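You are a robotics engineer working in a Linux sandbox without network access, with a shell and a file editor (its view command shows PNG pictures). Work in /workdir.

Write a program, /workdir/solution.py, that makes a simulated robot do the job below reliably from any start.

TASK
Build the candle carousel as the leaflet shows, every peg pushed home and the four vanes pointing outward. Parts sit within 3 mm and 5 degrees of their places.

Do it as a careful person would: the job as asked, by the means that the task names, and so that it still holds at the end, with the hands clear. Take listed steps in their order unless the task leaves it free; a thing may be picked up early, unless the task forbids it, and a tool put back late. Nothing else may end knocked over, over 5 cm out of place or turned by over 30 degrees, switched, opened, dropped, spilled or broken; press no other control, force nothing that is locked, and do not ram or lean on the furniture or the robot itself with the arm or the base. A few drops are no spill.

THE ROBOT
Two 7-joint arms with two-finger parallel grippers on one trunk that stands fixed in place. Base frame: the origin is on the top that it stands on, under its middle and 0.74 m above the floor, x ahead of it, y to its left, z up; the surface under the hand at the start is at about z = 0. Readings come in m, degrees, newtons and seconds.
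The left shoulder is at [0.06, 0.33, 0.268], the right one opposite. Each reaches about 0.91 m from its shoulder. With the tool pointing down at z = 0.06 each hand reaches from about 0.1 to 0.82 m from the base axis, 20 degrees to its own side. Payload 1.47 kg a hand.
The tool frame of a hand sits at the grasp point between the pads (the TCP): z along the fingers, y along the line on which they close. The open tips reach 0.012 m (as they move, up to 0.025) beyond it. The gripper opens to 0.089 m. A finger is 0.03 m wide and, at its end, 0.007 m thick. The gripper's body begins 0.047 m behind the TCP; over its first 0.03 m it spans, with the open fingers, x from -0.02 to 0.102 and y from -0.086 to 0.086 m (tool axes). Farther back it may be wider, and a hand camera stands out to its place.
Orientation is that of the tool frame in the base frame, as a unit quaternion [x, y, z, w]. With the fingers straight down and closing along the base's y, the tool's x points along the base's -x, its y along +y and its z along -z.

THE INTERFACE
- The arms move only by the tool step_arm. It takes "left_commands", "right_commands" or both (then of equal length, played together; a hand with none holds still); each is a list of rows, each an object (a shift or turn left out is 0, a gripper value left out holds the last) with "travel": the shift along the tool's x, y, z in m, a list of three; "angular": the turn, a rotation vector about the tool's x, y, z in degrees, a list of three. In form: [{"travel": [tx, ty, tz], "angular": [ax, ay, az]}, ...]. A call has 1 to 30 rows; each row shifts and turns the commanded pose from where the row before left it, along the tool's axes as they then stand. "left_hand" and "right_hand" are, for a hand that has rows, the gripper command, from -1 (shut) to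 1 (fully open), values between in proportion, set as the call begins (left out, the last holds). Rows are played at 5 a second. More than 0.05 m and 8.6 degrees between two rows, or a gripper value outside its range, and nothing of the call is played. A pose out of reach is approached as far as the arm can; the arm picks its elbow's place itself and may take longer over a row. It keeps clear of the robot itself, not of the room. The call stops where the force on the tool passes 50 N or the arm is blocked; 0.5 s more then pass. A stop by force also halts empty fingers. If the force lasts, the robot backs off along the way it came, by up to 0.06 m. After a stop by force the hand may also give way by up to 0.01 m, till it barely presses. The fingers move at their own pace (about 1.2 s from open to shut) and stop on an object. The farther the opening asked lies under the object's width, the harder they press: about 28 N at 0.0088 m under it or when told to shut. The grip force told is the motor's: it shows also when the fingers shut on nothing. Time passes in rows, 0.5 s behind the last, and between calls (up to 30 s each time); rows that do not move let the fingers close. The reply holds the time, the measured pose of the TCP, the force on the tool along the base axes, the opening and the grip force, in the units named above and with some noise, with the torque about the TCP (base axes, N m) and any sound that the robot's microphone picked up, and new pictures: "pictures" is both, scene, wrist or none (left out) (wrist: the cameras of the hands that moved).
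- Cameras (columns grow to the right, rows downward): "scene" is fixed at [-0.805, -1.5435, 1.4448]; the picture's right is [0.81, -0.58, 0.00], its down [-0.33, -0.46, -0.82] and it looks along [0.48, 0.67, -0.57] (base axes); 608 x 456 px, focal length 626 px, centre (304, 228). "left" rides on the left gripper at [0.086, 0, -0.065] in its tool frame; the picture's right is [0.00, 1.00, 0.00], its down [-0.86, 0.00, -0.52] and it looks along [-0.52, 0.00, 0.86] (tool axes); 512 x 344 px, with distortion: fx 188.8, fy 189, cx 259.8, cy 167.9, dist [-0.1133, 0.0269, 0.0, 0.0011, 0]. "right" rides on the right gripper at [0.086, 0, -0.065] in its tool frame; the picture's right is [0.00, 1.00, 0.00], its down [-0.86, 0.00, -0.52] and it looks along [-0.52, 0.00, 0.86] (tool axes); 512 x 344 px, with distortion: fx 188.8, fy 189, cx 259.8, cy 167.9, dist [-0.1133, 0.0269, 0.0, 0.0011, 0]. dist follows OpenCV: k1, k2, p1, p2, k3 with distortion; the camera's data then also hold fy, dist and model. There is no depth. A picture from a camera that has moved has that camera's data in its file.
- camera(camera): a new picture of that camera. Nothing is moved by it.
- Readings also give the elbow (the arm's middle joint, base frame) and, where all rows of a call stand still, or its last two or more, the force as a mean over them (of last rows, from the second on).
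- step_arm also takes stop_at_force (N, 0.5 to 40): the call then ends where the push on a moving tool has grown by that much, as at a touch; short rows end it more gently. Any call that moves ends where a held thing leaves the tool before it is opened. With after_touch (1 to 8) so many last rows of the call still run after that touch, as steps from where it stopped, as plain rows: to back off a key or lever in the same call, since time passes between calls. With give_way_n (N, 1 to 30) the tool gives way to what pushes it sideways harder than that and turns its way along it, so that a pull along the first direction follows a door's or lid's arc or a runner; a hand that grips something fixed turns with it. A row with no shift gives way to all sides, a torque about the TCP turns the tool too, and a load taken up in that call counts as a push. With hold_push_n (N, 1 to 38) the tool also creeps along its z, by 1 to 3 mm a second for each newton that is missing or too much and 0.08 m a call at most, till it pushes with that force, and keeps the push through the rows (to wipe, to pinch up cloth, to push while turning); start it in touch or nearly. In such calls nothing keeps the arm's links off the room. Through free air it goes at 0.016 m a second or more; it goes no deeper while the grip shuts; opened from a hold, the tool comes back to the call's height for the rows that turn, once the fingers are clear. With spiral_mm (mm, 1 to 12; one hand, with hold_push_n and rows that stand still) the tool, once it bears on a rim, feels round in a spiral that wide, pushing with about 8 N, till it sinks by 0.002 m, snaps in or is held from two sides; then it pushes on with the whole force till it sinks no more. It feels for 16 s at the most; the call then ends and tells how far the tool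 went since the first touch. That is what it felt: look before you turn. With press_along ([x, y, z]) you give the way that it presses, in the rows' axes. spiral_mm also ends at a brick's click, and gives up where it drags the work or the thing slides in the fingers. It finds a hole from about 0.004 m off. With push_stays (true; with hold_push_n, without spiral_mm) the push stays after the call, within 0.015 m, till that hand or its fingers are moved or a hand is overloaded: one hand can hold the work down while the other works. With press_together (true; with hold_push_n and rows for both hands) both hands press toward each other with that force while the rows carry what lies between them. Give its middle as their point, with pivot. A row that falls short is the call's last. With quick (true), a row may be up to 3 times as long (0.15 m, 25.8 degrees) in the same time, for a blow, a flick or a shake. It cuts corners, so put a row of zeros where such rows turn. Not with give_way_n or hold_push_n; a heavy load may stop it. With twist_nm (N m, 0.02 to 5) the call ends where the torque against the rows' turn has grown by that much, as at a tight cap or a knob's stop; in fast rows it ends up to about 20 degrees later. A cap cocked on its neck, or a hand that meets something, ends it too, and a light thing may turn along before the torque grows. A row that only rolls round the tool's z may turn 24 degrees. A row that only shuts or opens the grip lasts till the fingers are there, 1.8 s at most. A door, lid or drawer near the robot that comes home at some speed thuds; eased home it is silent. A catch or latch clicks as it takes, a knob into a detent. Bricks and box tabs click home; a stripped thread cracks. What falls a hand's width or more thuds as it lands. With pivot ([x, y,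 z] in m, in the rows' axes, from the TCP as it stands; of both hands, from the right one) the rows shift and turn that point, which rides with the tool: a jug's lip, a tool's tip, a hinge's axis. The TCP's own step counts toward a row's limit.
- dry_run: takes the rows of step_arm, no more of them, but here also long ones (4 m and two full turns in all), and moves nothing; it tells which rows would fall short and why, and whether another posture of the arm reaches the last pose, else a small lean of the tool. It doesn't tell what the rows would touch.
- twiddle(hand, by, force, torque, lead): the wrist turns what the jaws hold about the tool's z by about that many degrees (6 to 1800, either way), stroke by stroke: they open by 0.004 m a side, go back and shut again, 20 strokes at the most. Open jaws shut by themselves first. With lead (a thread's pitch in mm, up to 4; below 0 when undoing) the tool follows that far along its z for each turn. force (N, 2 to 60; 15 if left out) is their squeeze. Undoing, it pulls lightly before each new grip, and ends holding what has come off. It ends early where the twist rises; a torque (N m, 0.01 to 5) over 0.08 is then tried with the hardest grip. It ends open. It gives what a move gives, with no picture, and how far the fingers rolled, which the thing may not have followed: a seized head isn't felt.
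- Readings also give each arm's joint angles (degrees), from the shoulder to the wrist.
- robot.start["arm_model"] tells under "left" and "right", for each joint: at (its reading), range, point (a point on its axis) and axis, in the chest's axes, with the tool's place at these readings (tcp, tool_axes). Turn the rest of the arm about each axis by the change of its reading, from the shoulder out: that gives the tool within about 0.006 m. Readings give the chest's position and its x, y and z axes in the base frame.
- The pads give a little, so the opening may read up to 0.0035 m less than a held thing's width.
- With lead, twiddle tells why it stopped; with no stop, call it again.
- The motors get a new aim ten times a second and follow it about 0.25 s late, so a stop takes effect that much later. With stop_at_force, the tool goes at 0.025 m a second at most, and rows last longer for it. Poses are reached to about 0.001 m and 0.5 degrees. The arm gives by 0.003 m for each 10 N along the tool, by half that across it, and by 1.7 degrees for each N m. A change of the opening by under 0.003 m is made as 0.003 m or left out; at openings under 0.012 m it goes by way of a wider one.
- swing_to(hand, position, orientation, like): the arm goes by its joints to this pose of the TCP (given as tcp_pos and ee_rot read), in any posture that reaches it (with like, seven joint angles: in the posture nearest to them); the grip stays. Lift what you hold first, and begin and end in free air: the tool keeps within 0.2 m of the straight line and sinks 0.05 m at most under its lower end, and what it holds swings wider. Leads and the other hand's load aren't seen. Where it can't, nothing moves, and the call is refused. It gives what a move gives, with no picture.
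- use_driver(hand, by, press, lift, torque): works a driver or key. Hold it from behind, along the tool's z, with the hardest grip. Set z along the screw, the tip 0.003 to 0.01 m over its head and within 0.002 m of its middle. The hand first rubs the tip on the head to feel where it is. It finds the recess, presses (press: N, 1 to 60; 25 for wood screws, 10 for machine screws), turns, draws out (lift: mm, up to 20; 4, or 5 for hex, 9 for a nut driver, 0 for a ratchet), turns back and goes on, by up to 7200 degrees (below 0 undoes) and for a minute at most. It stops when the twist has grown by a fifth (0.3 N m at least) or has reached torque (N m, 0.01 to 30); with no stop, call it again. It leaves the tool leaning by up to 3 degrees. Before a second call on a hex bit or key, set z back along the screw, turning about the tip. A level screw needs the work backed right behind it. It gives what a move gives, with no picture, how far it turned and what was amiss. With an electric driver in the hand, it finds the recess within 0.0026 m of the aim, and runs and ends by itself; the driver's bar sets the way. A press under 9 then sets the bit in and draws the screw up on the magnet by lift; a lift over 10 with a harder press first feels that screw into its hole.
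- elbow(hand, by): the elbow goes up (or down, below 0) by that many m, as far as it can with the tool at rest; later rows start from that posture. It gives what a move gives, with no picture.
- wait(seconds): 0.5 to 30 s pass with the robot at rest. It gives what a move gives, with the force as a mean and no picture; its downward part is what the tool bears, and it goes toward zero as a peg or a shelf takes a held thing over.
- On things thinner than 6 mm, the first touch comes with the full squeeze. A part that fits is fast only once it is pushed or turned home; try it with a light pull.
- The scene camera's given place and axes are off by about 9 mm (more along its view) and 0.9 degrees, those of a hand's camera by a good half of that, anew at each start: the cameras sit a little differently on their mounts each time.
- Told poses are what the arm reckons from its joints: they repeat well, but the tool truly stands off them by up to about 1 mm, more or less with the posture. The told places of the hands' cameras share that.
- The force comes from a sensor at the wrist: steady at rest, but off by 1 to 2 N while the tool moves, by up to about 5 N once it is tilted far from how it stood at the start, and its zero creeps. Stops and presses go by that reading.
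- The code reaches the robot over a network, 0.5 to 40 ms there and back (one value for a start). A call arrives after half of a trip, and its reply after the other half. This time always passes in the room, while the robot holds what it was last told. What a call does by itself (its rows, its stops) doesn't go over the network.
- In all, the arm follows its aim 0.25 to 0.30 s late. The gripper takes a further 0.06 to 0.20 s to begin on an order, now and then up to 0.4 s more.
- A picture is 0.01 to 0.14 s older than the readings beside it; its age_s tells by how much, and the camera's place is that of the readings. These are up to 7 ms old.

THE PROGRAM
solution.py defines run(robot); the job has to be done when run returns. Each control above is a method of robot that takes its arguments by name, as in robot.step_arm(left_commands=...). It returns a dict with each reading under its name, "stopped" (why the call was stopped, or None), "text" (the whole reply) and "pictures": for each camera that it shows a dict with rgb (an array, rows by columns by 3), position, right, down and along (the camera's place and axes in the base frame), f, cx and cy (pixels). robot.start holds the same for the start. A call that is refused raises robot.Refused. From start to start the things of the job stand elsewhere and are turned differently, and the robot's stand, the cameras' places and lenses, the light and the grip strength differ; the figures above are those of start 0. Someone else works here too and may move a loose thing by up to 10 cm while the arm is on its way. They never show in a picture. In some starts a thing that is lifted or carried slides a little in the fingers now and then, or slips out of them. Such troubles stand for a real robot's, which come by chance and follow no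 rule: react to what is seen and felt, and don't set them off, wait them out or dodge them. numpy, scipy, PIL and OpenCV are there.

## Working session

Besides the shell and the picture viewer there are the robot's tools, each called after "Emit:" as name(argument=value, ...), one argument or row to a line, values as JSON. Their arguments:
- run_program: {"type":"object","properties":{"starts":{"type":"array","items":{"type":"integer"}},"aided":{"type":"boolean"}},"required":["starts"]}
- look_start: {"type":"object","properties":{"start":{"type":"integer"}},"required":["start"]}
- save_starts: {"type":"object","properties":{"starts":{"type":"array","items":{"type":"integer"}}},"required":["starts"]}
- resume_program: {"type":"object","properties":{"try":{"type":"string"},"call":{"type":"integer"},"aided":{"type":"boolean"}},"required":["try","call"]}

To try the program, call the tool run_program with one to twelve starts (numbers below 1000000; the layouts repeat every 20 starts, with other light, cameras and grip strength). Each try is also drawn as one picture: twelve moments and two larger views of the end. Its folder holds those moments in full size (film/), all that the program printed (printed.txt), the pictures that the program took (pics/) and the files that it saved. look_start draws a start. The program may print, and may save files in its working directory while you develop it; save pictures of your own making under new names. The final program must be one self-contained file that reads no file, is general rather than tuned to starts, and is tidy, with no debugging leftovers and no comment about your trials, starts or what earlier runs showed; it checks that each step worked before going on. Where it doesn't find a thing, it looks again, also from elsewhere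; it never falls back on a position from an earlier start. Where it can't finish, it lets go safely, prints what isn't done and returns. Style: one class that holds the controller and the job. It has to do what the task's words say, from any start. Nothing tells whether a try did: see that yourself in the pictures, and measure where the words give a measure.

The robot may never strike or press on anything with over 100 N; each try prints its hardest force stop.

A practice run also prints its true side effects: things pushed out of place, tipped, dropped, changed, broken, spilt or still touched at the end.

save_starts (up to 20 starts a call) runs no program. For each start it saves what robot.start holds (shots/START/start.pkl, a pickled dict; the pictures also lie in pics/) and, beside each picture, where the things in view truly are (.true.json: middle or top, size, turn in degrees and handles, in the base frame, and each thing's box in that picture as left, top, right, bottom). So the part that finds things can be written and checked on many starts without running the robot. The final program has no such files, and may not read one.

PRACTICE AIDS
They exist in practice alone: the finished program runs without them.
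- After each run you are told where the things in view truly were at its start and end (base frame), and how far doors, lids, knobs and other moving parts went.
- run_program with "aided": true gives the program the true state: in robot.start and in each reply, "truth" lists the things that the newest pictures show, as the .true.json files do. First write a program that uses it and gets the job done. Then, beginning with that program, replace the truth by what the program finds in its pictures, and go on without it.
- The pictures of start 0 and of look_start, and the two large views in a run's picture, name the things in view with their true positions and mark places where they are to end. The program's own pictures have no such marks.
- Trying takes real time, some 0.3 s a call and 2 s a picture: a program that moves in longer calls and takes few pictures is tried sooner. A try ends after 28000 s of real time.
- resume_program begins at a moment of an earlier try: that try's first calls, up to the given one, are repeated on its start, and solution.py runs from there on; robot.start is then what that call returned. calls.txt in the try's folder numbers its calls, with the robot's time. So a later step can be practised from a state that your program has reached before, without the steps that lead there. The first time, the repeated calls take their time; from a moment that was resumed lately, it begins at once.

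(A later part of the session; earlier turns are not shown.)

```bash
cd /workdir && grep -v '^ *[0-9.]* *[0-9.]*     [a-z]* \[' runs/016_start15/log.txt | cut -c1-260 | sed -n '10,400p' | grep -v 'look\|==' | head -150
```

```text
  52.4  25.0  mounts [ 0.2 -1.8 -0.9  0.2 -0.2 -0.0] [-0.3  2.2 -3.6  0.0 -0.1  0.2]
  83.7  29.2   plan ('left', '[371 165 171] yaw 150 tilt 0', 'site', [0, 0, 143], 'w', 7.8, 25.8, 'cost 3.3') dry 19
 113.5  29.4    took w 8.2 F [ 0.2 -0.4  0.5]
 117.6  30.0   load spindle [370 164 163] yaw -90 tilt 0.6 err [ 0.4 -1.5  1.4] true -90/0.0 sc 0.76 n 204 c 0.78 moved [ 0.1  0.6 -0.6 -0.0  0.2  0.3]
 117.6  30.0   seat [327  25 187] yaw 120 tilt 0 cost 0.2
 121.7  30.6    load spindle [326  24 143] yaw -120 tilt 0.4 err [-0.0 -1.5  1.5] true -120/1.0 sc 0.82 n 197 c 0.82 moved [ 0.5  0.0 -0.1  0.0 -0.2 -0.0]
 121.7  30.8    sight base [325  23  28] yaw -90 tilt 0.1 err [ 0.1 -1.8  0.4] true -90/0.0 sc 0.70 n 461 c 0.86
 138.6  30.8    feed True (-0.1,0.2,0.3|0.1,-0.1,1.0) (0.3,-0.3,0.3|-0.2,0.4,4.6) (0.6,-0.8,0.6|-0.2,0.2,7.6) (0.5,-0.7,0.6|0.2,-0.4,4.0)
 144.6  31.0    sight base [325  24  29] yaw -90 tilt 0.2 err [-0.1 -1.5  0.6] true -90/0.0 sc 0.70 n 453 c 0.86
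 144.6  31.2   seated spindle [324  24 119] yaw -119 tilt 0.3 err [-0.7 -1.3  1.2] true -119/0.0 sc 0.81 n 179 c 0.83
 149.5  35.3   plan ('left', '[367 237 131] yaw 120 tilt 15', 'site', [0, 0, 108], 'w', 16, 34, 'cost 2.3') dry 29
 178.8  35.5    took w 15.6 F [0.5 0.1 0.7]
 183.0  36.0   load pillar [364 239 144] yaw 0 tilt 0.7 err [-0.1 -1.2  1.6] true -90/0.0 sc 0.69 n 132 c 0.82 moved [-1.0  0.5 -0.9  0.0  0.6 -0.0]
 183.0  36.0   seat [325  77 146] yaw -105 tilt 16 cost -1.4
 190.3  36.7    load pillar [325  73 123] yaw 135 tilt 0.4 err [ 0.1 -1.7  0.4] true 45/0.0 sc 0.62 n 122 c 0.87 moved [-0.2  0.0  0.9  0.1  0.1 -0.0]
 190.3  37.1    sight base [326  24  29] yaw -90 tilt 0.2 err [ 0.7 -1.2  0.7] true -90/0.0 sc 0.59 n 404 c 0.86 ; spindle [326  25 119] yaw -118 tilt 0.7 err [ 0.9 -0.1  1.1] true -119/0.0 sc 0.55 n 108 c 0.83
 208.4  37.1    feed True (0.1,0.7,-0.5|-0.9,0.6,2.7) (0.1,0.9,-0.5|-1.4,0.1,5.9) (0.2,0.7,-0.5|-0.8,0.1,2.5)
 214.5  37.5    sight base [326  24  29] yaw -90 tilt 0.1 err [ 0.8 -1.3  0.6] true -90/0.0 sc 0.57 n 358 c 0.86 ; spindle [326  25 119] yaw -119 tilt 0.9 err [0.9 0.0 1.0] true -119/0.0 sc 0.66 n 179 c 0.83
 214.5  37.8   seated pillar [326  74  99] yaw 135 tilt 0.1 err [ 0.8 -1.2  1.0] true 44/0.0 sc 0.71 n 99 c 0.93
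 221.7  40.2   plan ('left', '[366 295 131] yaw 165 tilt 0', 'site', [0, 0, 108], 'w', 16, 34, 'cost 2.6') dry 39
 249.1  40.4    took w 15.6 F [0.5 0.2 0.2]
 253.2  40.9   load pillar [365 293 143] yaw -0 tilt 0.3 err [ 0.6 -1.7  0.9] true -90/0.0 sc 0.73 n 102 c 0.79 moved [-0.3  0.5 -0.4 -0.0 -0.5  0.0]
 253.2  41.2   seat [326 -26 148] yaw 90 tilt 1 cost -0.3
 261.9  42.3    load pillar [326 -26 126] yaw -75 tilt 0.2 err [-0.8 -1.9  1.7] true -165/0.0 sc 0.63 n 93 c 0.92 moved [ 0.7 -0.1 -0.4  0.1 -0.2  0.0]
 261.9  42.7    sight base [324  24  28] yaw -90 tilt 0.1 err [-0.6 -1.4  0.3] true -90/0.0 sc 0.68 n 375 c 0.86 ; spindle [324  24 119] yaw -119 tilt 0.6 err [-0.6 -0.5  0.8] true -119/0.0 sc 0.78 n 79 c 0.83
 279.4  42.8    feed True (0.2,-0.3,0.9|-0.2,0.4,2.7) (0.5,-0.8,0.9|-1.3,1.7,7.3) (0.5,-0.8,0.9|-0.8,0.8,2.8)
 285.2  43.3    sight base [324  24  28] yaw -90 tilt 0.2 err [-0.6 -1.4  0.2] true -90/0.0 sc 0.69 n 393 c 0.86 ; spindle [324  24 119] yaw -119 tilt 0.3 err [-0.6 -0.8  0.7] true -119/0.0 sc 0.78 n 117 c 0.83
 285.2  43.6   seated pillar [325 -26  99] yaw -75 tilt 0.3 err [-0.4 -1.0  0.8] true -165/0.0 sc 0.75 n 78 c 0.96
 291.1  43.6   residual [2.0 0.3]
 292.1  44.3   plan ('left', '[446 215  41] yaw 90 tilt 0', 'site', [0, 0, 8], 'w', 24, 42, 'cost 5.8') dry 49
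 318.4  44.5    took w 24.2 F [0.2 0.6 0.4]
 322.7  44.8   load yoke [444 213  80] yaw -90 tilt 0.3 err [-0.9 -2.0  0.2] true -90/0.0 sc 0.81 n 186 c 0.96 moved [-0.0  0.4  0.7  0.2 -0.4  0.0]
 322.7  44.9   seat [325  24 183] yaw 90 tilt 1 cost 1.7
 329.0  45.6    load yoke [294  24 230] yaw -90 tilt 0.1 err [-1.2 -1.6  0.7] true -90/0.0 sc 0.83 n 172 c 0.96 moved [ 0.1  0.1 -0.1 -0.1  0.0 -0.1]
 329.0  46.2    sight base [324  23  28] yaw -90 tilt 0.0 err [-0.8 -1.7  0.1] true -90/0.0 sc 0.70 n 346 c 0.86 ; spindle [324  24 119] yaw -119 tilt 0.3 err [-0.7 -1.2  0.6] true -119/0.0 sc 0.72 n 99 c 0.83
 343.2  46.2    feed True 
 377.7  46.3    feed True (0.6,-1.1,0.8|-0.2,0.3,3.8) (0.6,-1.4,0.8|-0.3,0.6,7.9) (0.4,-1.3,0.8|0.0,0.5,4.2)
 383.7  46.8    sight base [324  23  28] yaw -90 tilt 0.1 err [-0.7 -1.6 -0.1] true -90/0.0 sc 0.69 n 389 c 0.86 ; spindle [324  24 118] yaw -120 tilt 0.3 err [-0.7 -1.1  0.4] true -119/0.0 sc 0.83 n 67 c 0.83
 383.7  47.1   seated yoke [325  23 161] yaw -90 tilt 0.7 err [-0.4 -1.5  0.5] true -90/0.0 sc 0.78 n 155 c 0.94
 390.0  63.4   plan ('left', '[283 304  84] yaw -120 tilt 15', 'site', [0, 0, 56], 'w', 14, 32, 'cost 3.1') dry 55
 433.5  63.6    took w 14.0 F [0.5 0.6 0.1]
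 437.8  63.9   load candle [281 299 111] yaw -0 tilt 2.1 err [ 1.0 -1.2  0.8] true -90/0.0 sc 0.75 n 54 c 0.86 moved [ 0.9  0.4 -0.8 -0.3 -1.9  0.1]
 437.8  64.3   seat [269 -20 100] yaw -0 tilt 13 cost -0.6
 450.5  64.9    load candle [269 -21  94] yaw 120 tilt 0.2 err [-2.1 -0.7  1.2] true 30/2.0 sc 0.81 n 54 c 0.83 moved [ 1.3 -0.0 -1.1  0.3 -0.5 -0.1]
 450.5  65.5    sight base [324  24  28] yaw -90 tilt 0.1 err [-1.1 -1.3 -0.1] true -90/0.0 sc 0.67 n 407 c 0.86 ; spindle [323  24 118] yaw -120 tilt 0.5 err [-1.8 -0.8  0.3] true -119/0.0 sc 0.71 n 164 c 0.83
 453.2  65.9    load candle [271 -20  94] yaw 120 tilt 1.0 err [-2.8 -0.8  1.6] true 30/2.0 sc 0.81 n 56 c 0.82 moved [ 1.0 -0.0 -0.7  0.0 -0.8 -0.0]
 453.2  66.5    sight base [324  24  28] yaw -90 tilt 0.1 err [-1.0 -1.2 -0.0] true -90/0.0 sc 0.67 n 423 c 0.86 ; spindle [323  24 118] yaw -120 tilt 0.5 err [-1.7 -0.7  0.4] true -119/0.0 sc 0.73 n 172 c 0.83
 470.4  66.5    feed True (-0.3,-0.1,1.9|-1.5,-0.4,2.8) (-0.5,-0.5,1.8|-1.0,1.8,7.6) (-0.2,-0.3,1.9|-1.6,-0.3,2.7)
 476.4  67.2    sight base [324  24  28] yaw -90 tilt 0.2 err [-0.9 -1.5  0.3] true -90/0.0 sc 0.66 n 356 c 0.86 ; spindle [324  24 119] yaw -119 tilt 0.3 err [-1.4 -1.0  0.7] true -119/0.0 sc 0.77 n 231 c 0.83
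 476.4  67.3   seated candle [272 -20  67] yaw 120 tilt 0.4 err [-1.0 -1.1  0.5] true 30/0.0 sc 0.83 n 51 c 0.86
 484.9  84.8   plan ('left', '[283 258  84] yaw -120 tilt 15', 'site', [0, 0, 56], 'w', 14, 32, 'cost 3.2') dry 61
 529.7  84.9    took w 14.0 F [0.5 0.3 0.0]
 534.0  85.2   load candle [281 254 110] yaw -0 tilt 2.6 err [ 1.6 -0.5  1.5] true -90/0.0 sc 0.72 n 55 c 0.87 moved [ 1.2  0.4 -0.5 -0.6 -3.1  0.1]
 534.0  85.5   seat [270  67 101] yaw 0 tilt 12 cost -0.3
 546.3  86.1    load candle [270  67  95] yaw 120 tilt 0.5 err [-2.7 -1.2  2.9] true 30/3.0 sc 0.77 n 57 c 0.83 moved [ 1.5 -0.1 -1.3  0.3 -0.7 -0.1]
 546.3  86.7    sight base [324  23  29] yaw -90 tilt 0.3 err [-0.7 -1.7  0.9] true -90/0.0 sc 0.60 n 377 c 0.86 ; spindle [323  24 119] yaw -119 tilt 0.7 err [-1.5 -0.7  1.3] true -119/0.0 sc 0.73 n 145 c 0.83
 571.4  86.7    feed True (-0.1,-0.7,14.0|-0.9,1.2,2.8) (0.0,0.1,12.4|-1.1,0.3,0.3) (0.2,0.2,10.8|-2.3,-0.8,1.3) (0.0,-0.4,2.1|-2.3,3.1,5.6) (-0.2,-0.4,1.7|-2.0,4.0,10.2) (0.0,0.1,1.7|-2.4,-0.1,0.3)
 577.4  87.4    sight base [325  23  29] yaw -90 tilt 0.2 err [-0.4 -1.8  0.8] true -90/0.0 sc 0.62 n 327 c 0.86 ; spindle [324  24 119] yaw -120 tilt 0.3 err [-0.6 -1.2  1.2] true -119/0.0 sc 0.80 n 236 c 0.83
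 577.4  87.6   seated candle [273  67  67] yaw 120 tilt 0.2 err [-0.4 -1.8  0.8] true 31/0.0 sc 0.83 n 50 c 0.87
 585.9 101.6   plan ('left', '[283 213  85] yaw -120 tilt 15', 'site', [0, 0, 56], 'w', 14, 32, 'cost 3.5') dry 67
 627.2 101.7    took w 14.0 F [0.4 0.6 0.2]
 631.3 102.0   load candle [281 210 111] yaw -0 tilt 2.7 err [ 1.9 -0.2  1.4] true -90/0.0 sc 0.84 n 55 c 0.86 moved [ 1.6  0.3 -1.2  0.6 -2.2 -0.2]
 631.3 102.2   seat [379  68 101] yaw 180 tilt 13 cost -0.3
 638.9 102.8    load candle [378  67  94] yaw -60 tilt 0.6 err [ 2.8 -1.7  3.1] true -150/2.0 sc 0.75 n 56 c 0.68 moved [ 0.9  0.1 -0.8 -0.2 -0.3  0.0]
 638.9 103.4    sight base [326  23  29] yaw -90 tilt 0.2 err [ 1.4 -1.8  0.9] true -90/0.0 sc 0.60 n 426 c 0.86 ; spindle [327  24 119] yaw -120 tilt 0.3 err [ 1.6 -1.3  1.4] true -119/0.0 sc 0.59 n 166 c 0.83
 656.1 103.4    feed True (-0.4,0.2,5.0|1.7,1.6,0.7) (-0.2,0.1,3.7|0.9,0.9,1.6) (0.1,-0.1,2.5|0.4,1.0,3.3) (0.2,0.1,1.8|-0.8,1.6,6.7) (0.2,0.1,1.8|0.1,1.0,3.6)
 661.8 104.3    sight base [326  23  29] yaw -90 tilt 0.1 err [ 1.0 -2.0  0.9] true -90/0.0 sc 0.59 n 349 c 0.86 ; spindle [326  23 119] yaw -119 tilt 0.1 err [ 1.0 -1.9  1.4] true -119/0.0 sc 0.67 n 237 c 0.83
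 661.8 104.4   seated candle [378  67  67] yaw -60 tilt 0.1 err [ 0.1 -1.4  1.1] true -150/0.0 sc 0.80 n 50 c 0.84
 668.8 123.5   plan ('left', '[284 167  85] yaw -135 tilt 15', 'site', [0, 0, 56], 'w', 14, 32, 'cost 5.3') dry 87
 715.2 123.7    took w 14.0 F [0.6 0.6 0.3]
 719.3 124.0   load candle [282 165 111] yaw 0 tilt 2.5 err [ 1.6 -0.2  1.7] true -90/0.0 sc 0.84 n 55 c 0.87 moved [ 1.0  0.4 -0.4  0.4 -2.4 -0.1]
 719.3 124.3   seat [381 -20 102] yaw 180 tilt 13 cost 1.2
 726.7 125.0    load candle [379 -21  94] yaw -45 tilt 0.1 err [ 2.1 -1.6  2.5] true -135/3.0 sc 0.76 n 54 c 0.79 moved [ 0.7  0.1 -0.9  0.0 -0.1 -0.0]
 726.7 125.8    sight base [326  23  29] yaw -90 tilt 0.2 err [ 1.1 -1.9  0.9] true -90/0.0 sc 0.59 n 373 c 0.86 ; spindle [326  23 119] yaw -120 tilt 0.2 err [ 1.4 -1.9  1.3] true -119/0.0 sc 0.69 n 153 c 0.83
 744.3 125.8    feed True (0.3,0.1,2.8|2.0,1.2,0.6) (0.5,-0.2,1.8|0.8,1.1,2.6) (0.7,-0.4,1.7|-0.4,2.2,6.7) (0.6,-0.4,1.8|0.3,1.1,2.9)
 750.1 126.8    sight base [326  23  29] yaw -90 tilt 0.2 err [ 1.0 -2.1  1.3] true -90/0.0 sc 0.57 n 323 c 0.86 ; spindle [326  23 120] yaw -120 tilt 0.3 err [ 1.4 -2.2  1.8] true -119/0.0 sc 0.76 n 226 c 0.83
 750.1 127.0   seated candle [378 -21  67] yaw -45 tilt 0.2 err [-0.1 -2.0  1.4] true -135/0.0 sc 0.81 n 50 c 0.87
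 757.7 131.0   plan ('right', '[ 329 -116   39] yaw 96 tilt 1', 'site', [0, 0, 10], 'w', 57, 75, 'cost 7.6') dry 101
 789.0 131.2    took w 57.3 F [-0.1 -0.9  1.0]
 793.2 131.9   load hub [ 327 -106   85] yaw 6 tilt 0.1 err [ 0.2 -1.3  2.9] true 96/0.0 sc 0.89 n 262 c 0.95 moved [ 0.6  0.3 -0.1  0.0  0.3  0.3]
 793.2 132.0   seat [332  30 210] yaw -135 tilt 0 cost 0.5
 800.9 132.5    load hub [327  22 257] yaw 135 tilt 0.5 err [2.2 0.0 2.3] true -135/0.0 sc 0.85 n 263 c 0.89 moved [-0.1  0.0  0.1 -0.1  0.0 -0.0]
 800.9 133.4    sight base [327  25  29] yaw -90 tilt 0.3 err [ 1.6 -0.3  0.8] true -90/0.0 sc 0.60 n 260 c 0.86 ; spindle [327  25 119] yaw -120 tilt 0.2 err [ 1.7 -0.4  1.3] true -119/0.0 sc 0.79 n 113 c 0.83
 816.4 133.4    feed True 
 834.6 133.5    feed True (0.7,0.0,0.5|-0.3,-0.4,3.6) (0.3,0.0,0.6|-0.3,-0.4,6.0) (0.7,1.0,0.6|-0.5,-0.7,9.8) (0.2,0.9,0.7|-0.2,-0.5,4.1)
 838.4 133.5    residual [2.7 0.0]
 840.3 134.3    sight base [327  25  29] yaw -90 tilt 0.3 err [ 1.5 -0.4  0.9] true -90/0.0 sc 0.62 n 257 c 0.86 ; spindle [326  24 119] yaw -120 tilt 0.2 err [ 1.5 -0.5  1.4] true -119/0.0 sc 0.77 n 101 c 0.83
 840.3 134.7   seated hub [327  24 195] yaw 134 tilt 0.2 err [ 1.8 -0.7  1.6] true -135/0.0 sc 0.88 n 227 c 0.92
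 847.3 135.7   plan ('right', '[ 326 -172   55] yaw -90 tilt 3', 'site', [11.0, 0.0, 6.0], 'w', 12, 30, 'cost 9.0') dry 110
 874.4 136.0    took w 12.1 F [-0.3 -0.7  0.3]
 878.6 136.3   load vane [ 326 -203   90] yaw -90 tilt 6.4 err [ 0.8 -0.1  2.5] true -90/6.0 sc 0.74 n 29 c 0.90 moved [-0.1  0.0 -2.2  0.0  1.5  0.0]
 878.6 136.3   seat [307   5 229] yaw -136 tilt 2 cost 9.0
 884.9 136.7    load vane [283 -19 232] yaw -136 tilt 0.5 err [2.2 0.0 2.7] true -135/1.0 sc 0.69 n 29 c 0.89 moved [ 0.0  0.1 -0.0 -0.2 -0.0  0.3]
 884.9 137.7    sight base [327  24  29] yaw -90 tilt 0.2 err [ 1.8 -0.6  1.1] true -90/0.0 sc 0.61 n 222 c 0.86 ; spindle [327  25 120] yaw -119 tilt 0.1 err [ 1.9 -0.5  1.6] true -119/0.0 sc 0.79 n 81 c 0.83 ; hub [327  24 195] yaw 135 tilt 0.4 err [ 2.0 -0.
 902.4 137.7    feed True (0.5,0.3,0.1|-0.2,-0.1,3.6) (0.7,1.0,0.2|-0.6,-0.4,7.1) (0.4,0.9,0.3|-0.4,-0.1,3.9)
 908.2 138.7    sight base [327  25  30] yaw -90 tilt 0.6 err [ 1.6 -0.3  1.8] true -90/0.0 sc 0.60 n 219 c 0.86 ; spindle [327  24 120] yaw -119 tilt 0.4 err [2.0 0.4 2.3] true -119/0.0 sc 0.79 n 68 c 0.83 ; hub [327  23 195] yaw 135 tilt 0.7 err [ 1.8 -0.6  
 908.2 138.9   seated vane [283 -20 204] yaw -135 tilt 4.1 err [ 0.9 -1.2  2.2] true -135/3.0 sc 0.70 n 95 c 0.90
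 913.8 138.9   residual [2.1 0.2]
 914.8 139.7   plan ('right', '[ 386 -172   55] yaw -90 tilt 2', 'site', [11.0, 0.0, 6.0], 'w', 12, 30, 'cost 9.8') dry 118
 941.5 139.9    took w 12.1 F [-2.5 -1.2  0.1]
 945.8 140.2   load vane [ 386 -203   90] yaw -90 tilt 5.9 err [ 1.4 -0.4  3.1] true -90/5.0 sc 0.76 n 29 c 0.91 moved [ 0.7  0.0 -2.5  0.1  1.0 -0.0]
 945.8 140.3   seat [347   2 230] yaw -45 tilt 1 cost 10.2
 952.0 140.7    load vane [370 -21 232] yaw -45 tilt 0.6 err [ 0.0 -0.2  2.8] true -45/1.0 sc 0.69 n 28 c 0.95 moved [ 0.3 -0.1 -0.5  0.0  0.1  0.1]
 952.0 141.7    sight base [326  25  29] yaw -90 tilt 0.4 err [ 1.2 -0.3  1.2] true -90/0.0 sc 0.66 n 216 c 0.86 ; spindle [326  25 120] yaw -120 tilt 0.2 err [1.1 0.5 1.7] true -119/0.0 sc 0.83 n 78 c 0.83 ; hub [326  24 195] yaw 135 tilt 0.8 err [ 0.8 -0.2  
 996.8 141.8    feed True (0.5,1.2,13.9|0.3,-0.6,3.6) (0.9,1.2,13.8|0.3,-1.0,6.5) (0.1,0.7,14.0|0.0,-0.2,1.0) (0.9,-0.4,13.9|0.3,-0.5,2.7) (1.3,0.1,13.8|0.4,-0.7,5.4) (1.2,1.1,14.0|0.2,-0.7,2.8) (1.5,1.0,13.9|0.4,-0.9,6.2) (0.3,1.0,0.1|0.2,-0.4,2.8) (1.2,1.6,-
1002.8 143.0    sight base [326  25  30] yaw -90 tilt 0.6 err [ 0.9 -0.1  1.7] true -90/0.0 sc 0.62 n 204 c 0.86 ; spindle [326  25 120] yaw -120 tilt 0.3 err [0.2 0.8 2.2] true -119/1.0 sc 0.86 n 69 c 0.83 ; hub [327  24 195] yaw 134 tilt 0.6 err [ 0.6 -0.2  
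1002.8 143.1   seated vane [370 -20 204] yaw -45 tilt 4.1 err [ 1.3 -0.2  2.2] true -45/3.0 sc 0.78 n 95 c 0.93
1009.7 143.7   plan ('right', '[ 447 -171   55] yaw -91 tilt 2', 'site', [11.0, 0.0, 6.0], 'w', 12, 30, 'cost 10.9') dry 122
1036.8 143.9    took w 12.1 F [ 0.4 -0.7  0.3]
1041.1 144.2   load vane [ 446 -203   89] yaw -90 tilt 6.5 err [ 1.1 -0.3  2.5] true -90/6.0 sc 0.77 n 30 c 0.93 moved [ 0.1 -0.0 -2.8  0.2  1.7 -0.0]
1041.1 144.2   seat [307  44 230] yaw 134 tilt 2 cost 12.5
1049.6 144.6    load vane [285  68 234] yaw 134 tilt 0.9 err [ 1.8 -1.5  3.7] true 134/2.0 sc 0.75 n 29 c 0.95 moved [-0.0 -0.0 -0.1  0.1  0.1  0.1]
1049.6 145.7    sight base [326  24  29] yaw -90 tilt 0.4 err [ 1.2 -1.2  1.1] true -90/0.0 sc 0.70 n 143 c 0.86 ; spindle [326  23 120] yaw -119 tilt 0.5 err [ 0.4 -0.8  1.6] true -119/1.0 sc 0.70 n 47 c 0.83 ; hub [327  23 195] yaw 135 tilt 1.1 err [ 1.1 -1.
1119.2 145.9    feed True (-0.0,0.3,14.3|-0.2,-0.3,2.1) (-0.0,0.3,14.2|-0.3,-0.4,2.3) (0.5,-0.8,14.3|-0.3,0.0,3.1) (0.2,-0.2,14.2|-0.4,0.3,5.9) (0.8,0.5,14.2|-0.7,0.4,7.7) (-0.0,-0.5,14.2|-0.1,-0.3,3.0) (0.9,1.0,14.2|-0.3,-0.1,3.2) (0.7,1.2,14.1|-0.1,-0.1,3.0)
1123.1 145.9    residual [2.5 0.0]
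1125.7 147.0    sight base [326  24  29] yaw -91 tilt 0.2 err [ 1.3 -1.2  1.2] true -90/0.0 sc 0.68 n 147 c 0.86 ; spindle [326  23 120] yaw -119 tilt 0.5 err [ 1.2 -0.9  1.6] true -119/0.0 sc 0.72 n 42 c 0.83 ; hub [326  23 195] yaw 136 tilt 0.7 err [ 1.4 -1.
1125.7 147.1   seated vane [283  67 205] yaw 134 tilt 2.8 err [ 0.9 -0.3  1.9] true 135/3.0 sc 0.77 n 96 c 0.94
1132.8 148.3   plan ('right', '[ 242 -245   49] yaw -174 tilt 32', 'site', [11.0, 0.0, 6.0], 'w', 12, 30, 'cost 44.2') dry 130
1160.5 148.5    took w 12.1 F [ 0.5 -0.6  0.4]
1164.8 148.7   load vane [ 217 -228   78] yaw 170 tilt 33.9 err [ 1.7 -1.7  2.4] true 171/33.0 sc 0.82 n 51 c 0.82 moved [ 0.6  0.3 -0.5  0.1  0.6  0.4]
1164.8 148.9   seat [346  42 234] yaw 46 tilt 31 cost 33.7
1177.3 149.3    load vane [370  67 233] yaw 46 tilt 1.0 err [-0.6 -2.1  2.9] true 47/2.0 sc 0.84 n 54 c 0.96 moved [ 0.4  0.0 -0.6 -0.1 -0.1 -0.1]
1177.3 150.2    sight base [325  23  29] yaw -90 tilt 0.2 err [ 0.3 -2.1  1.5] true -90/0.0 sc 0.72 n 51 c 0.86 ; spindle [325  23 120] yaw -123 tilt 0.2 err [ 0.1 -1.4  2.0] true -119/0.0 sc 0.75 n 16 c 0.83 ; hub [325  22 195] yaw 134 tilt 0.9 err [-0.4 -2.0
1180.3 150.5    load vane [369  66 232] yaw 45 tilt 0.8 err [-0.9 -1.5  2.6] true 45/1.0 sc 0.82 n 54 c 0.96 moved [-0.2  0.1  0.1 -0.0 -0.0 -0.1]
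1180.3 151.4    sight base [325  23  29] yaw -90 tilt 0.2 err [ 0.1 -1.7  1.4] true -90/0.0 sc 0.71 n 57 c 0.86 ; spindle [325  23 120] yaw -120 tilt 0.4 err [-0.2 -1.2  1.9] true -119/0.0 sc 0.61 n 13 c 0.83 ; hub [324  23 194] yaw 134 tilt 0.9 err [-0.5 -1.4
1241.5 151.6    feed False (0.3,0.5,13.8|0.1,0.3,1.0) (0.5,0.9,13.7|0.2,0.4,3.4) (0.7,0.9,13.6|0.5,0.6,5.9) (-0.2,0.1,13.9|0.2,0.3,1.3) (0.4,0.1,13.9|0.2,0.5,2.7) (0.7,0.6,13.7|0.4,0.5,5.2) (0.6,0.8,13.8|0.2,0.7,2.9) (0.5,2.0,13.7|0.4,0.8,4.7) (-0.2,1.4,13.9|0
1244.6 151.9    load vane [369  65 232] yaw 44 tilt 1.2 err [-0.9 -1.6  2.8] true 44/2.0 sc 0.81 n 54 c 0.97 moved [-0.1  0.0  0.0  0.2  0.1 -0.1]
1244.6 152.7    sight base [324  22  30] yaw -91 tilt 0.5 err [-1.0 -2.6  1.8] true -90/0.0 sc 0.69 n 57 c 0.86 ; spindle [324  22 120] yaw -121 tilt 0.2 err [-0.8 -1.8  2.3] true -119/0.0 sc 0.58 n 12 c 0.83 ; hub [324  22 195] yaw 132 tilt 0.4 err [-0.7 -2.0
1247.5 153.0    load vane [370  64 232] yaw 42 tilt 0.4 err [-0.9 -1.4  3.1] true 43/1.0 sc 0.81 n 54 c 0.96 moved [ 0.1  0.0  0.0 -0.1 -0.3 -0.0]
1247.5 153.9    sight base [324  23  30] yaw -91 tilt 0.5 err [-0.9 -2.0  1.9] true -90/0.0 sc 0.61 n 65 c 0.86 ; spindle [324  23 120] yaw -121 tilt 0.3 err [-1.0 -1.4  2.4] true -119/0.0 sc 0.65 n 13 c 0.83 ; hub [324  22 195] yaw 133 tilt 0.4 err [-0.7 -1.7
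1325.8 154.1    feed True (0.6,-0.2,14.1|0.3,0.5,2.8) (0.5,0.6,13.6|0.4,0.6,5.3) (2.9,0.3,13.7|0.1,0.3,2.8) (2.6,0.4,13.7|0.3,0.2,4.8) (1.6,2.0,13.7|0.2,0.0,3.5) (0.7,1.5,13.7|0.1,0.1,2.7) (1.2,2.2,13.7|0.3,0.0,5.3) (-0.1,1.8,13.7|0.3,0.2,2.7) (0.6,2.4,13.6|0.
1329.6 154.1    residual [2.9 0.0]
1332.1 154.9    sight base [323  23  30] yaw -93 tilt 0.8 err [-1.5 -2.3  2.4] true -90/0.0 sc 0.45 n 130 c 0.86 ; spindle [324  22 121] yaw -123 tilt 0.3 err [-1.1 -1.5  2.9] true -120/0.0 sc 0.51 n 9 c 0.83 ; hub [325  23 196] yaw 125 tilt 0.3 err [-1.1 -1.9
1332.1 155.0   seated vane [372  63 205] yaw 43 tilt 3.9 err [ 1.0 -1.7  3.0] true 41/3.0 sc 0.56 n 83 c 0.93
1334.2 155.1  survey
1388.4 168.0  mounts [ 0.2 -1.8 -0.9  0.2 -0.2 -0.0] [-0.3  2.2 -3.6  0.0 -0.1  0.2]
1408.5 168.1  end calls 1004 views 72
```

View /workdir/runs/016_start15/film.png

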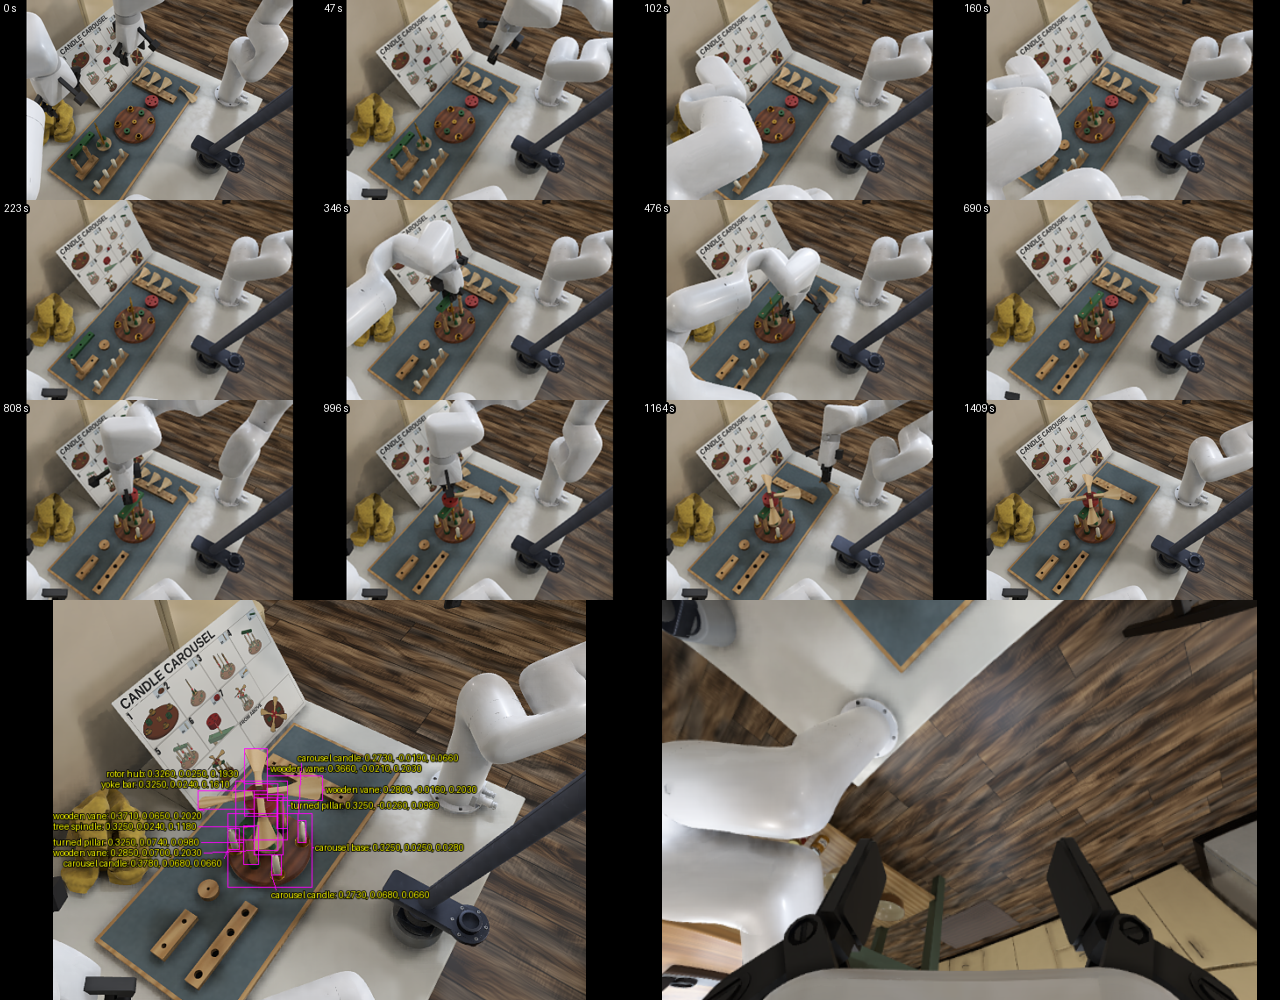

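```bash
cd /workdir && ls -la --time-style=full-iso runs/016_*/film.png | cut -c30-; cat > dev/lg.sh <<'EOF'
#!/bin/bash
# lg.sh RUN [from_t] [to_t] [width]
awk -v a=${2:-0} -v b=${3:-99999} '$1>=a && $1<=b' /workdir/runs/$1/log.txt | cut -c1-${4:-220}
EOF
chmod +x dev/lg.sh; grep -n 'feed\|!!\|plan\|seat ' runs/016_start3/log.txt | cut -c1-330 | tail -22
```

```text
247 1970-01-01 00:00:00.000000000 +0000 runs/016_start10/film.png
602 1970-01-01 00:00:00.000000000 +0000 runs/016_start15/film.png
917 1970-01-01 00:00:00.000000000 +0000 runs/016_start3/film.png
057 1970-01-01 00:00:00.000000000 +0000 runs/016_start7/film.png
52: 207.2  37.7    feed True (-0.0,0.3,13.0|-0.2,0.8,2.4) (0.3,-0.1,0.7|-1.1,1.2,5.1) (0.5,-0.1,0.5|-2.6,2.1,9.6) (0.4,-0.0,0.5|-1.0,0.5,3.1)
57: 220.1  41.7   plan ('left', '[315 244 142] yaw 150 tilt 0', 'site', [0, 0, 108], 'w', 16, 34, 'cost 2.9') dry 49
63: 251.6  42.8   seat [275 -75 157] yaw 90 tilt 1 cost -1.5
67: 276.9  44.3    feed True (0.1,-0.5,1.2|0.0,-0.2,2.5) (0.3,-0.7,1.2|-0.4,1.0,6.2) (0.6,-0.5,1.2|-0.7,0.1,4.5)
73: 289.8  45.9   plan ('left', '[401 129  41] yaw 88 tilt 2', 'site', [0, 0, 8], 'w', 24, 42, 'cost 6.1') dry 59
79: 319.8  46.5   seat [275 -26 181] yaw 90 tilt 1 cost 1.6
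83: 340.1  47.8    feed True 
84: 390.0  48.0    feed True (0.6,-0.9,30.5|0.1,0.1,2.8) (1.1,-1.8,30.6|0.0,0.1,5.9) (1.0,-1.3,30.6|0.2,0.2,3.3) (1.6,-0.4,0.8|-0.2,0.1,3.8) (2.2,-0.5,0.9|-0.7,0.4,7.5) (1.7,-0.5,0.8|-0.4,0.2,3.9)
89: 401.0  77.1   plan ('left', '[232 253  85] yaw -120 tilt 15', 'site', [0, 0, 56], 'w', 14, 32, 'cost 3.3') dry 65
95: 460.6  78.1   seat [221 -70 100] yaw -0 tilt 12 cost -0.4
99: 516.2  79.4    feed True (-0.3,-0.6,13.4|0.9,0.4,1.1) (-0.0,-0.5,11.5|1.1,0.0,0.1) (0.2,-0.3,8.9|1.5,-0.6,0.8) (0.2,-0.6,3.6|-0.1,0.3,2.7) (0.1,-0.8,3.3|-0.8,2.3,7.3) (0.8,0.2,5.9|-1.9,0.5,-0.5) (0.9,-0.3,5.8|-2.1,1.5,0.6) (0.8,-0.6,3.9|-2.4,-0.7,1.5) (0.8,-1.0,3.7|-2.8,2.4,5.1) (0.8,-1.0,3.5|-3.2,2.6,8.4) (1.1,-0.1,3.5|-1.5
105: 530.9 107.6   plan ('left', '[232 208  85] yaw -120 tilt 15', 'site', [0, 0, 56], 'w', 14, 32, 'cost 3.4') dry 73
111: 588.8 108.4   seat [221  19 101] yaw -0 tilt 12 cost -0.3
118: 669.9 110.8    feed False (-0.1,-0.5,15.4|-1.0,1.9,4.0) (0.9,-0.4,17.2|-0.4,0.6,3.0) (0.8,-0.6,17.0|-1.3,2.1,7.5) (0.4,0.0,15.4|-1.4,1.3,3.6) (-0.9,0.5,5.9|-0.3,0.4,2.2) (-1.0,0.4,5.8|-1.0,1.8,5.2) (-1.0,0.2,5.6|-3.3,2.8,9.4) (-0.9,0.4,8.3|0.9,1.2,0.3) (-1.1,0.3,8.3|2.2,2.2,0.6) (-0.9,-0.3,8.0|1.2,3.0,1.4) (-1.1,-0.3,7.2|0.
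122: 778.8 112.3    feed False (-0.1,-0.4,15.4|-1.0,1.7,4.6) (2.2,-0.3,17.7|0.7,0.4,3.5) (1.7,0.2,17.1|-1.1,1.2,3.8) (0.4,1.3,16.1|-0.6,-1.4,2.3) (0.4,0.9,13.3|-1.6,-2.2,1.5) (0.3,1.1,11.7|-1.6,-2.2,1.6) (0.1,1.0,9.4|-0.7,-1.1,0.4) (0.1,0.9,8.0|-0.4,-0.8,1.4) (0.0,0.7,7.7|-0.9,0.9,4.7) (0.0,0.7,7.5|-3.3,1.9,9.2) (0.4,1.9,7.6|-0.
129: 928.6 115.0    feed False (-0.5,-0.5,16.0|-1.5,0.9,3.3) (2.1,0.3,18.5|-1.0,-0.4,0.2) (2.8,-0.4,18.5|0.1,2.9,5.2) (2.8,0.3,18.4|-0.3,0.6,3.0) (1.8,1.1,18.3|-0.8,0.7,2.7) (1.4,0.5,17.8|-1.8,1.6,6.0) (0.7,1.2,16.9|-0.6,-1.0,2.2) (0.7,0.8,16.2|-2.4,-1.2,5.7) (-0.3,2.9,17.5|0.0,-1.0,2.2) (-0.4,1.8,16.3|-0.7,-1.7,3.9) (-1.3,1.9,1
130: 931.0 115.0   !! seat RuntimeError('the candle does not go into its seat')
154: 974.6 122.6   seat [231  17  98] yaw -1 tilt 12 cost 1.3
158:1043.4 123.9    feed False (-0.2,0.2,9.4|-0.6,0.1,2.2) (-0.3,-0.1,9.2|-1.4,2.4,7.3) (0.5,0.6,11.3|-2.7,0.4,-1.2) (1.1,-0.5,12.2|-2.7,1.7,-0.1) (1.2,0.0,12.1|-0.2,1.9,-0.3) (1.0,0.0,9.8|-0.6,1.8,4.4) (0.8,0.1,12.7|1.9,-1.0,-0.3) (0.7,0.2,12.7|2.3,-1.3,0.0) (0.3,0.5,12.6|1.6,-2.2,0.8) (0.8,0.6,12.4|1.6,-2.6,0.6) (0.5,0.6,11.0|
162:1146.2 125.2    feed False (-0.2,-0.1,10.0|-1.1,0.8,3.7) (0.7,0.4,12.8|-2.4,0.3,-0.5) (1.5,0.4,13.1|-3.3,0.5,0.9) (1.3,0.0,12.6|-3.7,1.6,1.8) (2.7,-0.5,12.8|-4.1,2.3,2.6) (2.6,-0.6,10.9|-3.4,2.8,3.1) (2.8,-0.9,10.7|-3.8,4.3,7.2) (2.7,-0.6,11.4|-1.1,0.5,-0.4) (1.5,0.6,14.2|1.2,-0.7,1.9) (2.0,0.4,14.0|2.9,-2.0,1.6) (2.5,0.7,13
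166:1295.3 126.7    feed False (-0.1,-0.3,10.7|-1.0,1.7,3.5) (1.3,0.1,13.2|-3.5,0.5,0.9) (2.6,-0.2,13.5|-3.4,0.9,1.7) (2.6,-0.0,13.4|-3.3,0.1,0.9) (2.6,-0.0,13.0|-3.1,0.6,2.5) (2.7,-0.0,11.6|-2.8,0.6,2.2) (3.1,-0.1,10.4|-3.5,1.8,4.2) (3.1,-0.1,10.3|-3.6,3.5,9.2) (3.4,0.7,10.5|-0.8,0.0,-2.3) (2.7,0.8,13.9|2.3,-0.6,2.3) (3.0,0.4,1
167:1297.8 126.7   !! seat RuntimeError('the candle does not go into its seat')
```

```bash
cd /workdir && grep 'feed\|!!\|plan\|seat' runs/016_start7/log.txt | cut -c1-300 | tail -42
```

```text
 331.4  53.6   seat [276  13 180] yaw 145 tilt 0 cost 1.6
 353.6  54.8    feed True 
 388.7  54.9    feed True (0.4,-0.7,1.1|-0.1,0.3,3.2) (0.9,-1.1,1.1|0.0,0.9,7.4) (0.6,-0.8,1.1|-0.1,0.4,3.8)
 394.6  55.8   seated yoke [276  12 161] yaw 145 tilt 0.2 err [ 0.3  0.4 -0.3] true 145/0.0 sc 0.90 n 185 c 0.95
 401.2  71.4   plan ('left', '[282 161  84] yaw 120 tilt 15', 'site', [0, 0, 56], 'w', 14, 32, 'cost 2.6') dry 57
 447.2  72.3   seat [209  -7  98] yaw 55 tilt 13 cost -0.9
 489.0  73.5    feed True (-0.3,-0.5,14.3|-1.0,1.8,4.3) (0.2,-0.1,14.6|-2.4,0.7,5.2) (-0.2,0.4,4.9|-2.0,-1.6,0.4) (-0.1,0.3,2.3|-0.8,0.3,3.6) (0.0,0.0,2.3|-1.2,1.8,8.2) (-0.1,0.5,2.3|-0.8,-2.1,2.5)
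 495.1  74.4   seated candle [211  -5  66] yaw -65 tilt 0.1 err [0.7 0.3 0.0] true -155/0.0 sc 0.91 n 51 c 0.90
 502.2  84.4   plan ('left', '[281 206  84] yaw 105 tilt 15', 'site', [0, 0, 56], 'w', 14, 32, 'cost 2.9') dry 63
 542.1  85.1   seat [272  84 100] yaw -125 tilt 13 cost -0.7
 567.9  86.2    feed True (-0.1,0.3,1.7|1.8,-0.7,0.6) (0.1,0.1,1.4|0.2,0.5,4.5) (0.7,-0.5,1.2|-1.5,2.3,10.3) (0.3,-0.2,1.2|0.6,-1.1,2.7)
 574.0  87.1   seated candle [271  81  66] yaw 130 tilt 0.3 err [0.6 0.1 0.2] true 40/0.0 sc 0.86 n 50 c 0.89
 582.0  94.4   plan ('left', '[282 251  84] yaw 120 tilt 15', 'site', [0, 0, 56], 'w', 14, 32, 'cost 3.0') dry 69
 619.2  95.0   seat [344  33 100] yaw -125 tilt 12 cost -0.5
 643.4  96.1    feed True (-0.1,0.2,1.5|-1.2,1.1,3.3) (0.7,-0.5,1.6|-2.0,2.7,8.9)
 649.3  97.1   seated candle [343  31  66] yaw 115 tilt 0.2 err [0.7 0.1 0.2] true 24/0.0 sc 0.84 n 50 c 0.83
 657.4 104.0   plan ('left', '[284 298  84] yaw 150 tilt 15', 'site', [0, 0, 56], 'w', 14, 32, 'cost 3.3') dry 77
 694.4 104.8   seat [280 -58 100] yaw 55 tilt 14 cost -0.5
 721.7 106.4    feed True (0.0,0.0,1.6|-0.1,0.6,3.0) (-0.1,-0.2,1.6|-0.3,1.6,8.1) (-0.2,0.3,1.6|0.1,-0.5,1.2)
 727.8 107.5   seated candle [282 -55  66] yaw -95 tilt 0.2 err [ 0.5  0.2 -0.2] true 175/0.0 sc 0.89 n 47 c 0.85
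 734.7 113.3   plan ('right', '[440 -91  38] yaw -23 tilt 1', 'site', [0, 0, 10], 'w', 57, 75, 'cost 5.6') dry 101
 766.9 114.0   seat [275  13 210] yaw -102 tilt 0 cost 0.3
 789.8 115.5    feed True 
 807.3 115.5    feed True (0.0,-0.5,0.9|-0.3,0.5,1.8) (0.3,0.0,0.9|-0.4,0.5,4.3) (0.5,0.8,0.9|-0.4,0.3,7.0) (0.0,0.7,0.9|-0.1,0.6,4.1)
 813.4 116.8   seated hub [276  12 194] yaw -81 tilt 0.4 err [ 0.3 -1.0  1.0] true -171/0.0 sc 0.77 n 255 c 0.82
 820.4 117.6   plan ('right', '[ 325 -172   55] yaw -90 tilt 3', 'site', [11.0, 0.0, 6.0], 'w', 12, 30, 'cost 9.2') dry 110
 851.9 118.2   seat [281 -17 229] yaw -81 tilt 1 cost 7.8
 876.5 119.6    feed True (-0.2,1.1,-0.5|-0.1,-0.3,2.7) (-0.2,1.2,-0.6|0.2,-0.5,5.6) (0.1,1.8,-0.6|0.1,-0.6,8.9) (-0.2,0.7,-0.5|-0.4,-0.4,4.2)
 882.8 120.7   seated vane [285 -50 204] yaw -83 tilt 4.1 err [-0.3 -1.4  1.6] true -82/3.0 sc 0.71 n 104 c 0.93
 889.5 121.4   plan ('right', '[ 385 -172   55] yaw -90 tilt 3', 'site', [11.0, 0.0, 6.0], 'w', 12, 30, 'cost 9.5') dry 118
 920.9 122.0   seat [248   7 230] yaw -172 tilt 1 cost 7.4
 954.0 123.4    feed True (-0.5,0.8,13.5|-0.4,-0.4,3.6) (0.4,0.2,-0.4|0.1,-0.3,1.5) (0.6,0.7,-0.4|-0.2,-0.3,4.0) (0.5,1.2,-0.1|-0.3,-0.4,6.9) (0.0,1.0,-0.1|-0.1,-0.6,3.9)
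 959.9 124.7   seated vane [214   2 204] yaw -173 tilt 3.8 err [-0.6 -1.7  1.6] true -173/3.0 sc 0.82 n 110 c 0.96
 966.5 125.1   plan ('right', '[ 446 -172   55] yaw 90 tilt 3', 'site', [11.0, 0.0, 6.0], 'w', 12, 30, 'cost 10.8') dry 122
 999.5 125.7   seat [271  38 232] yaw -82 tilt 1 cost 3.8
1073.2 129.0    feed False (-0.1,0.4,13.8|0.4,0.5,1.9) (0.2,0.6,13.6|0.7,0.7,5.7) (1.2,0.6,14.1|0.3,0.3,3.1) (0.9,1.7,14.2|0.4,0.4,2.9) (1.7,1.7,14.2|0.4,0.3,5.0) (0.2,0.9,14.3|0.4,0.3,2.9) (-1.2,0.1,14.2|0.3,0.3,2.9) (-0.8,0.6,14.2|0.4,0.5,5.4) (-0.2,-0.8,14.5|0.4,0.4,3.4) (1.3,-0.3,14.3|0.6,0.7,3.
1173.2 132.5    feed True (0.7,0.7,15.3|-0.4,0.2,3.5) (-0.4,0.2,15.3|-0.1,0.1,3.7) (0.5,0.6,15.3|-0.3,0.0,5.4) (0.0,0.4,15.2|-0.1,0.8,7.3) (-0.5,0.6,14.9|-0.3,0.9,10.1) (0.4,1.3,14.7|-0.5,1.1,13.1) (-0.4,0.5,15.1|-0.4,0.5,7.3) (1.7,-0.8,15.3|-0.2,0.6,4.8) (1.6,-0.8,15.5|-0.2,0.2,1.1) (1.9,0.5,15.5|-
1179.5 134.0   seated vane [262  66 207] yaw 99 tilt 1.7 err [-0.1 -0.9  2.4] true 99/2.0 sc 0.80 n 148 c 0.98
1186.6 134.1   plan None dry 123
1186.6 134.1  !! pick RuntimeError('no vane is in sight that a hand can take')
1258.4 153.8   plan None dry 123
1258.4 153.8  !! pick RuntimeError('no vane is in sight that a hand can take')
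```

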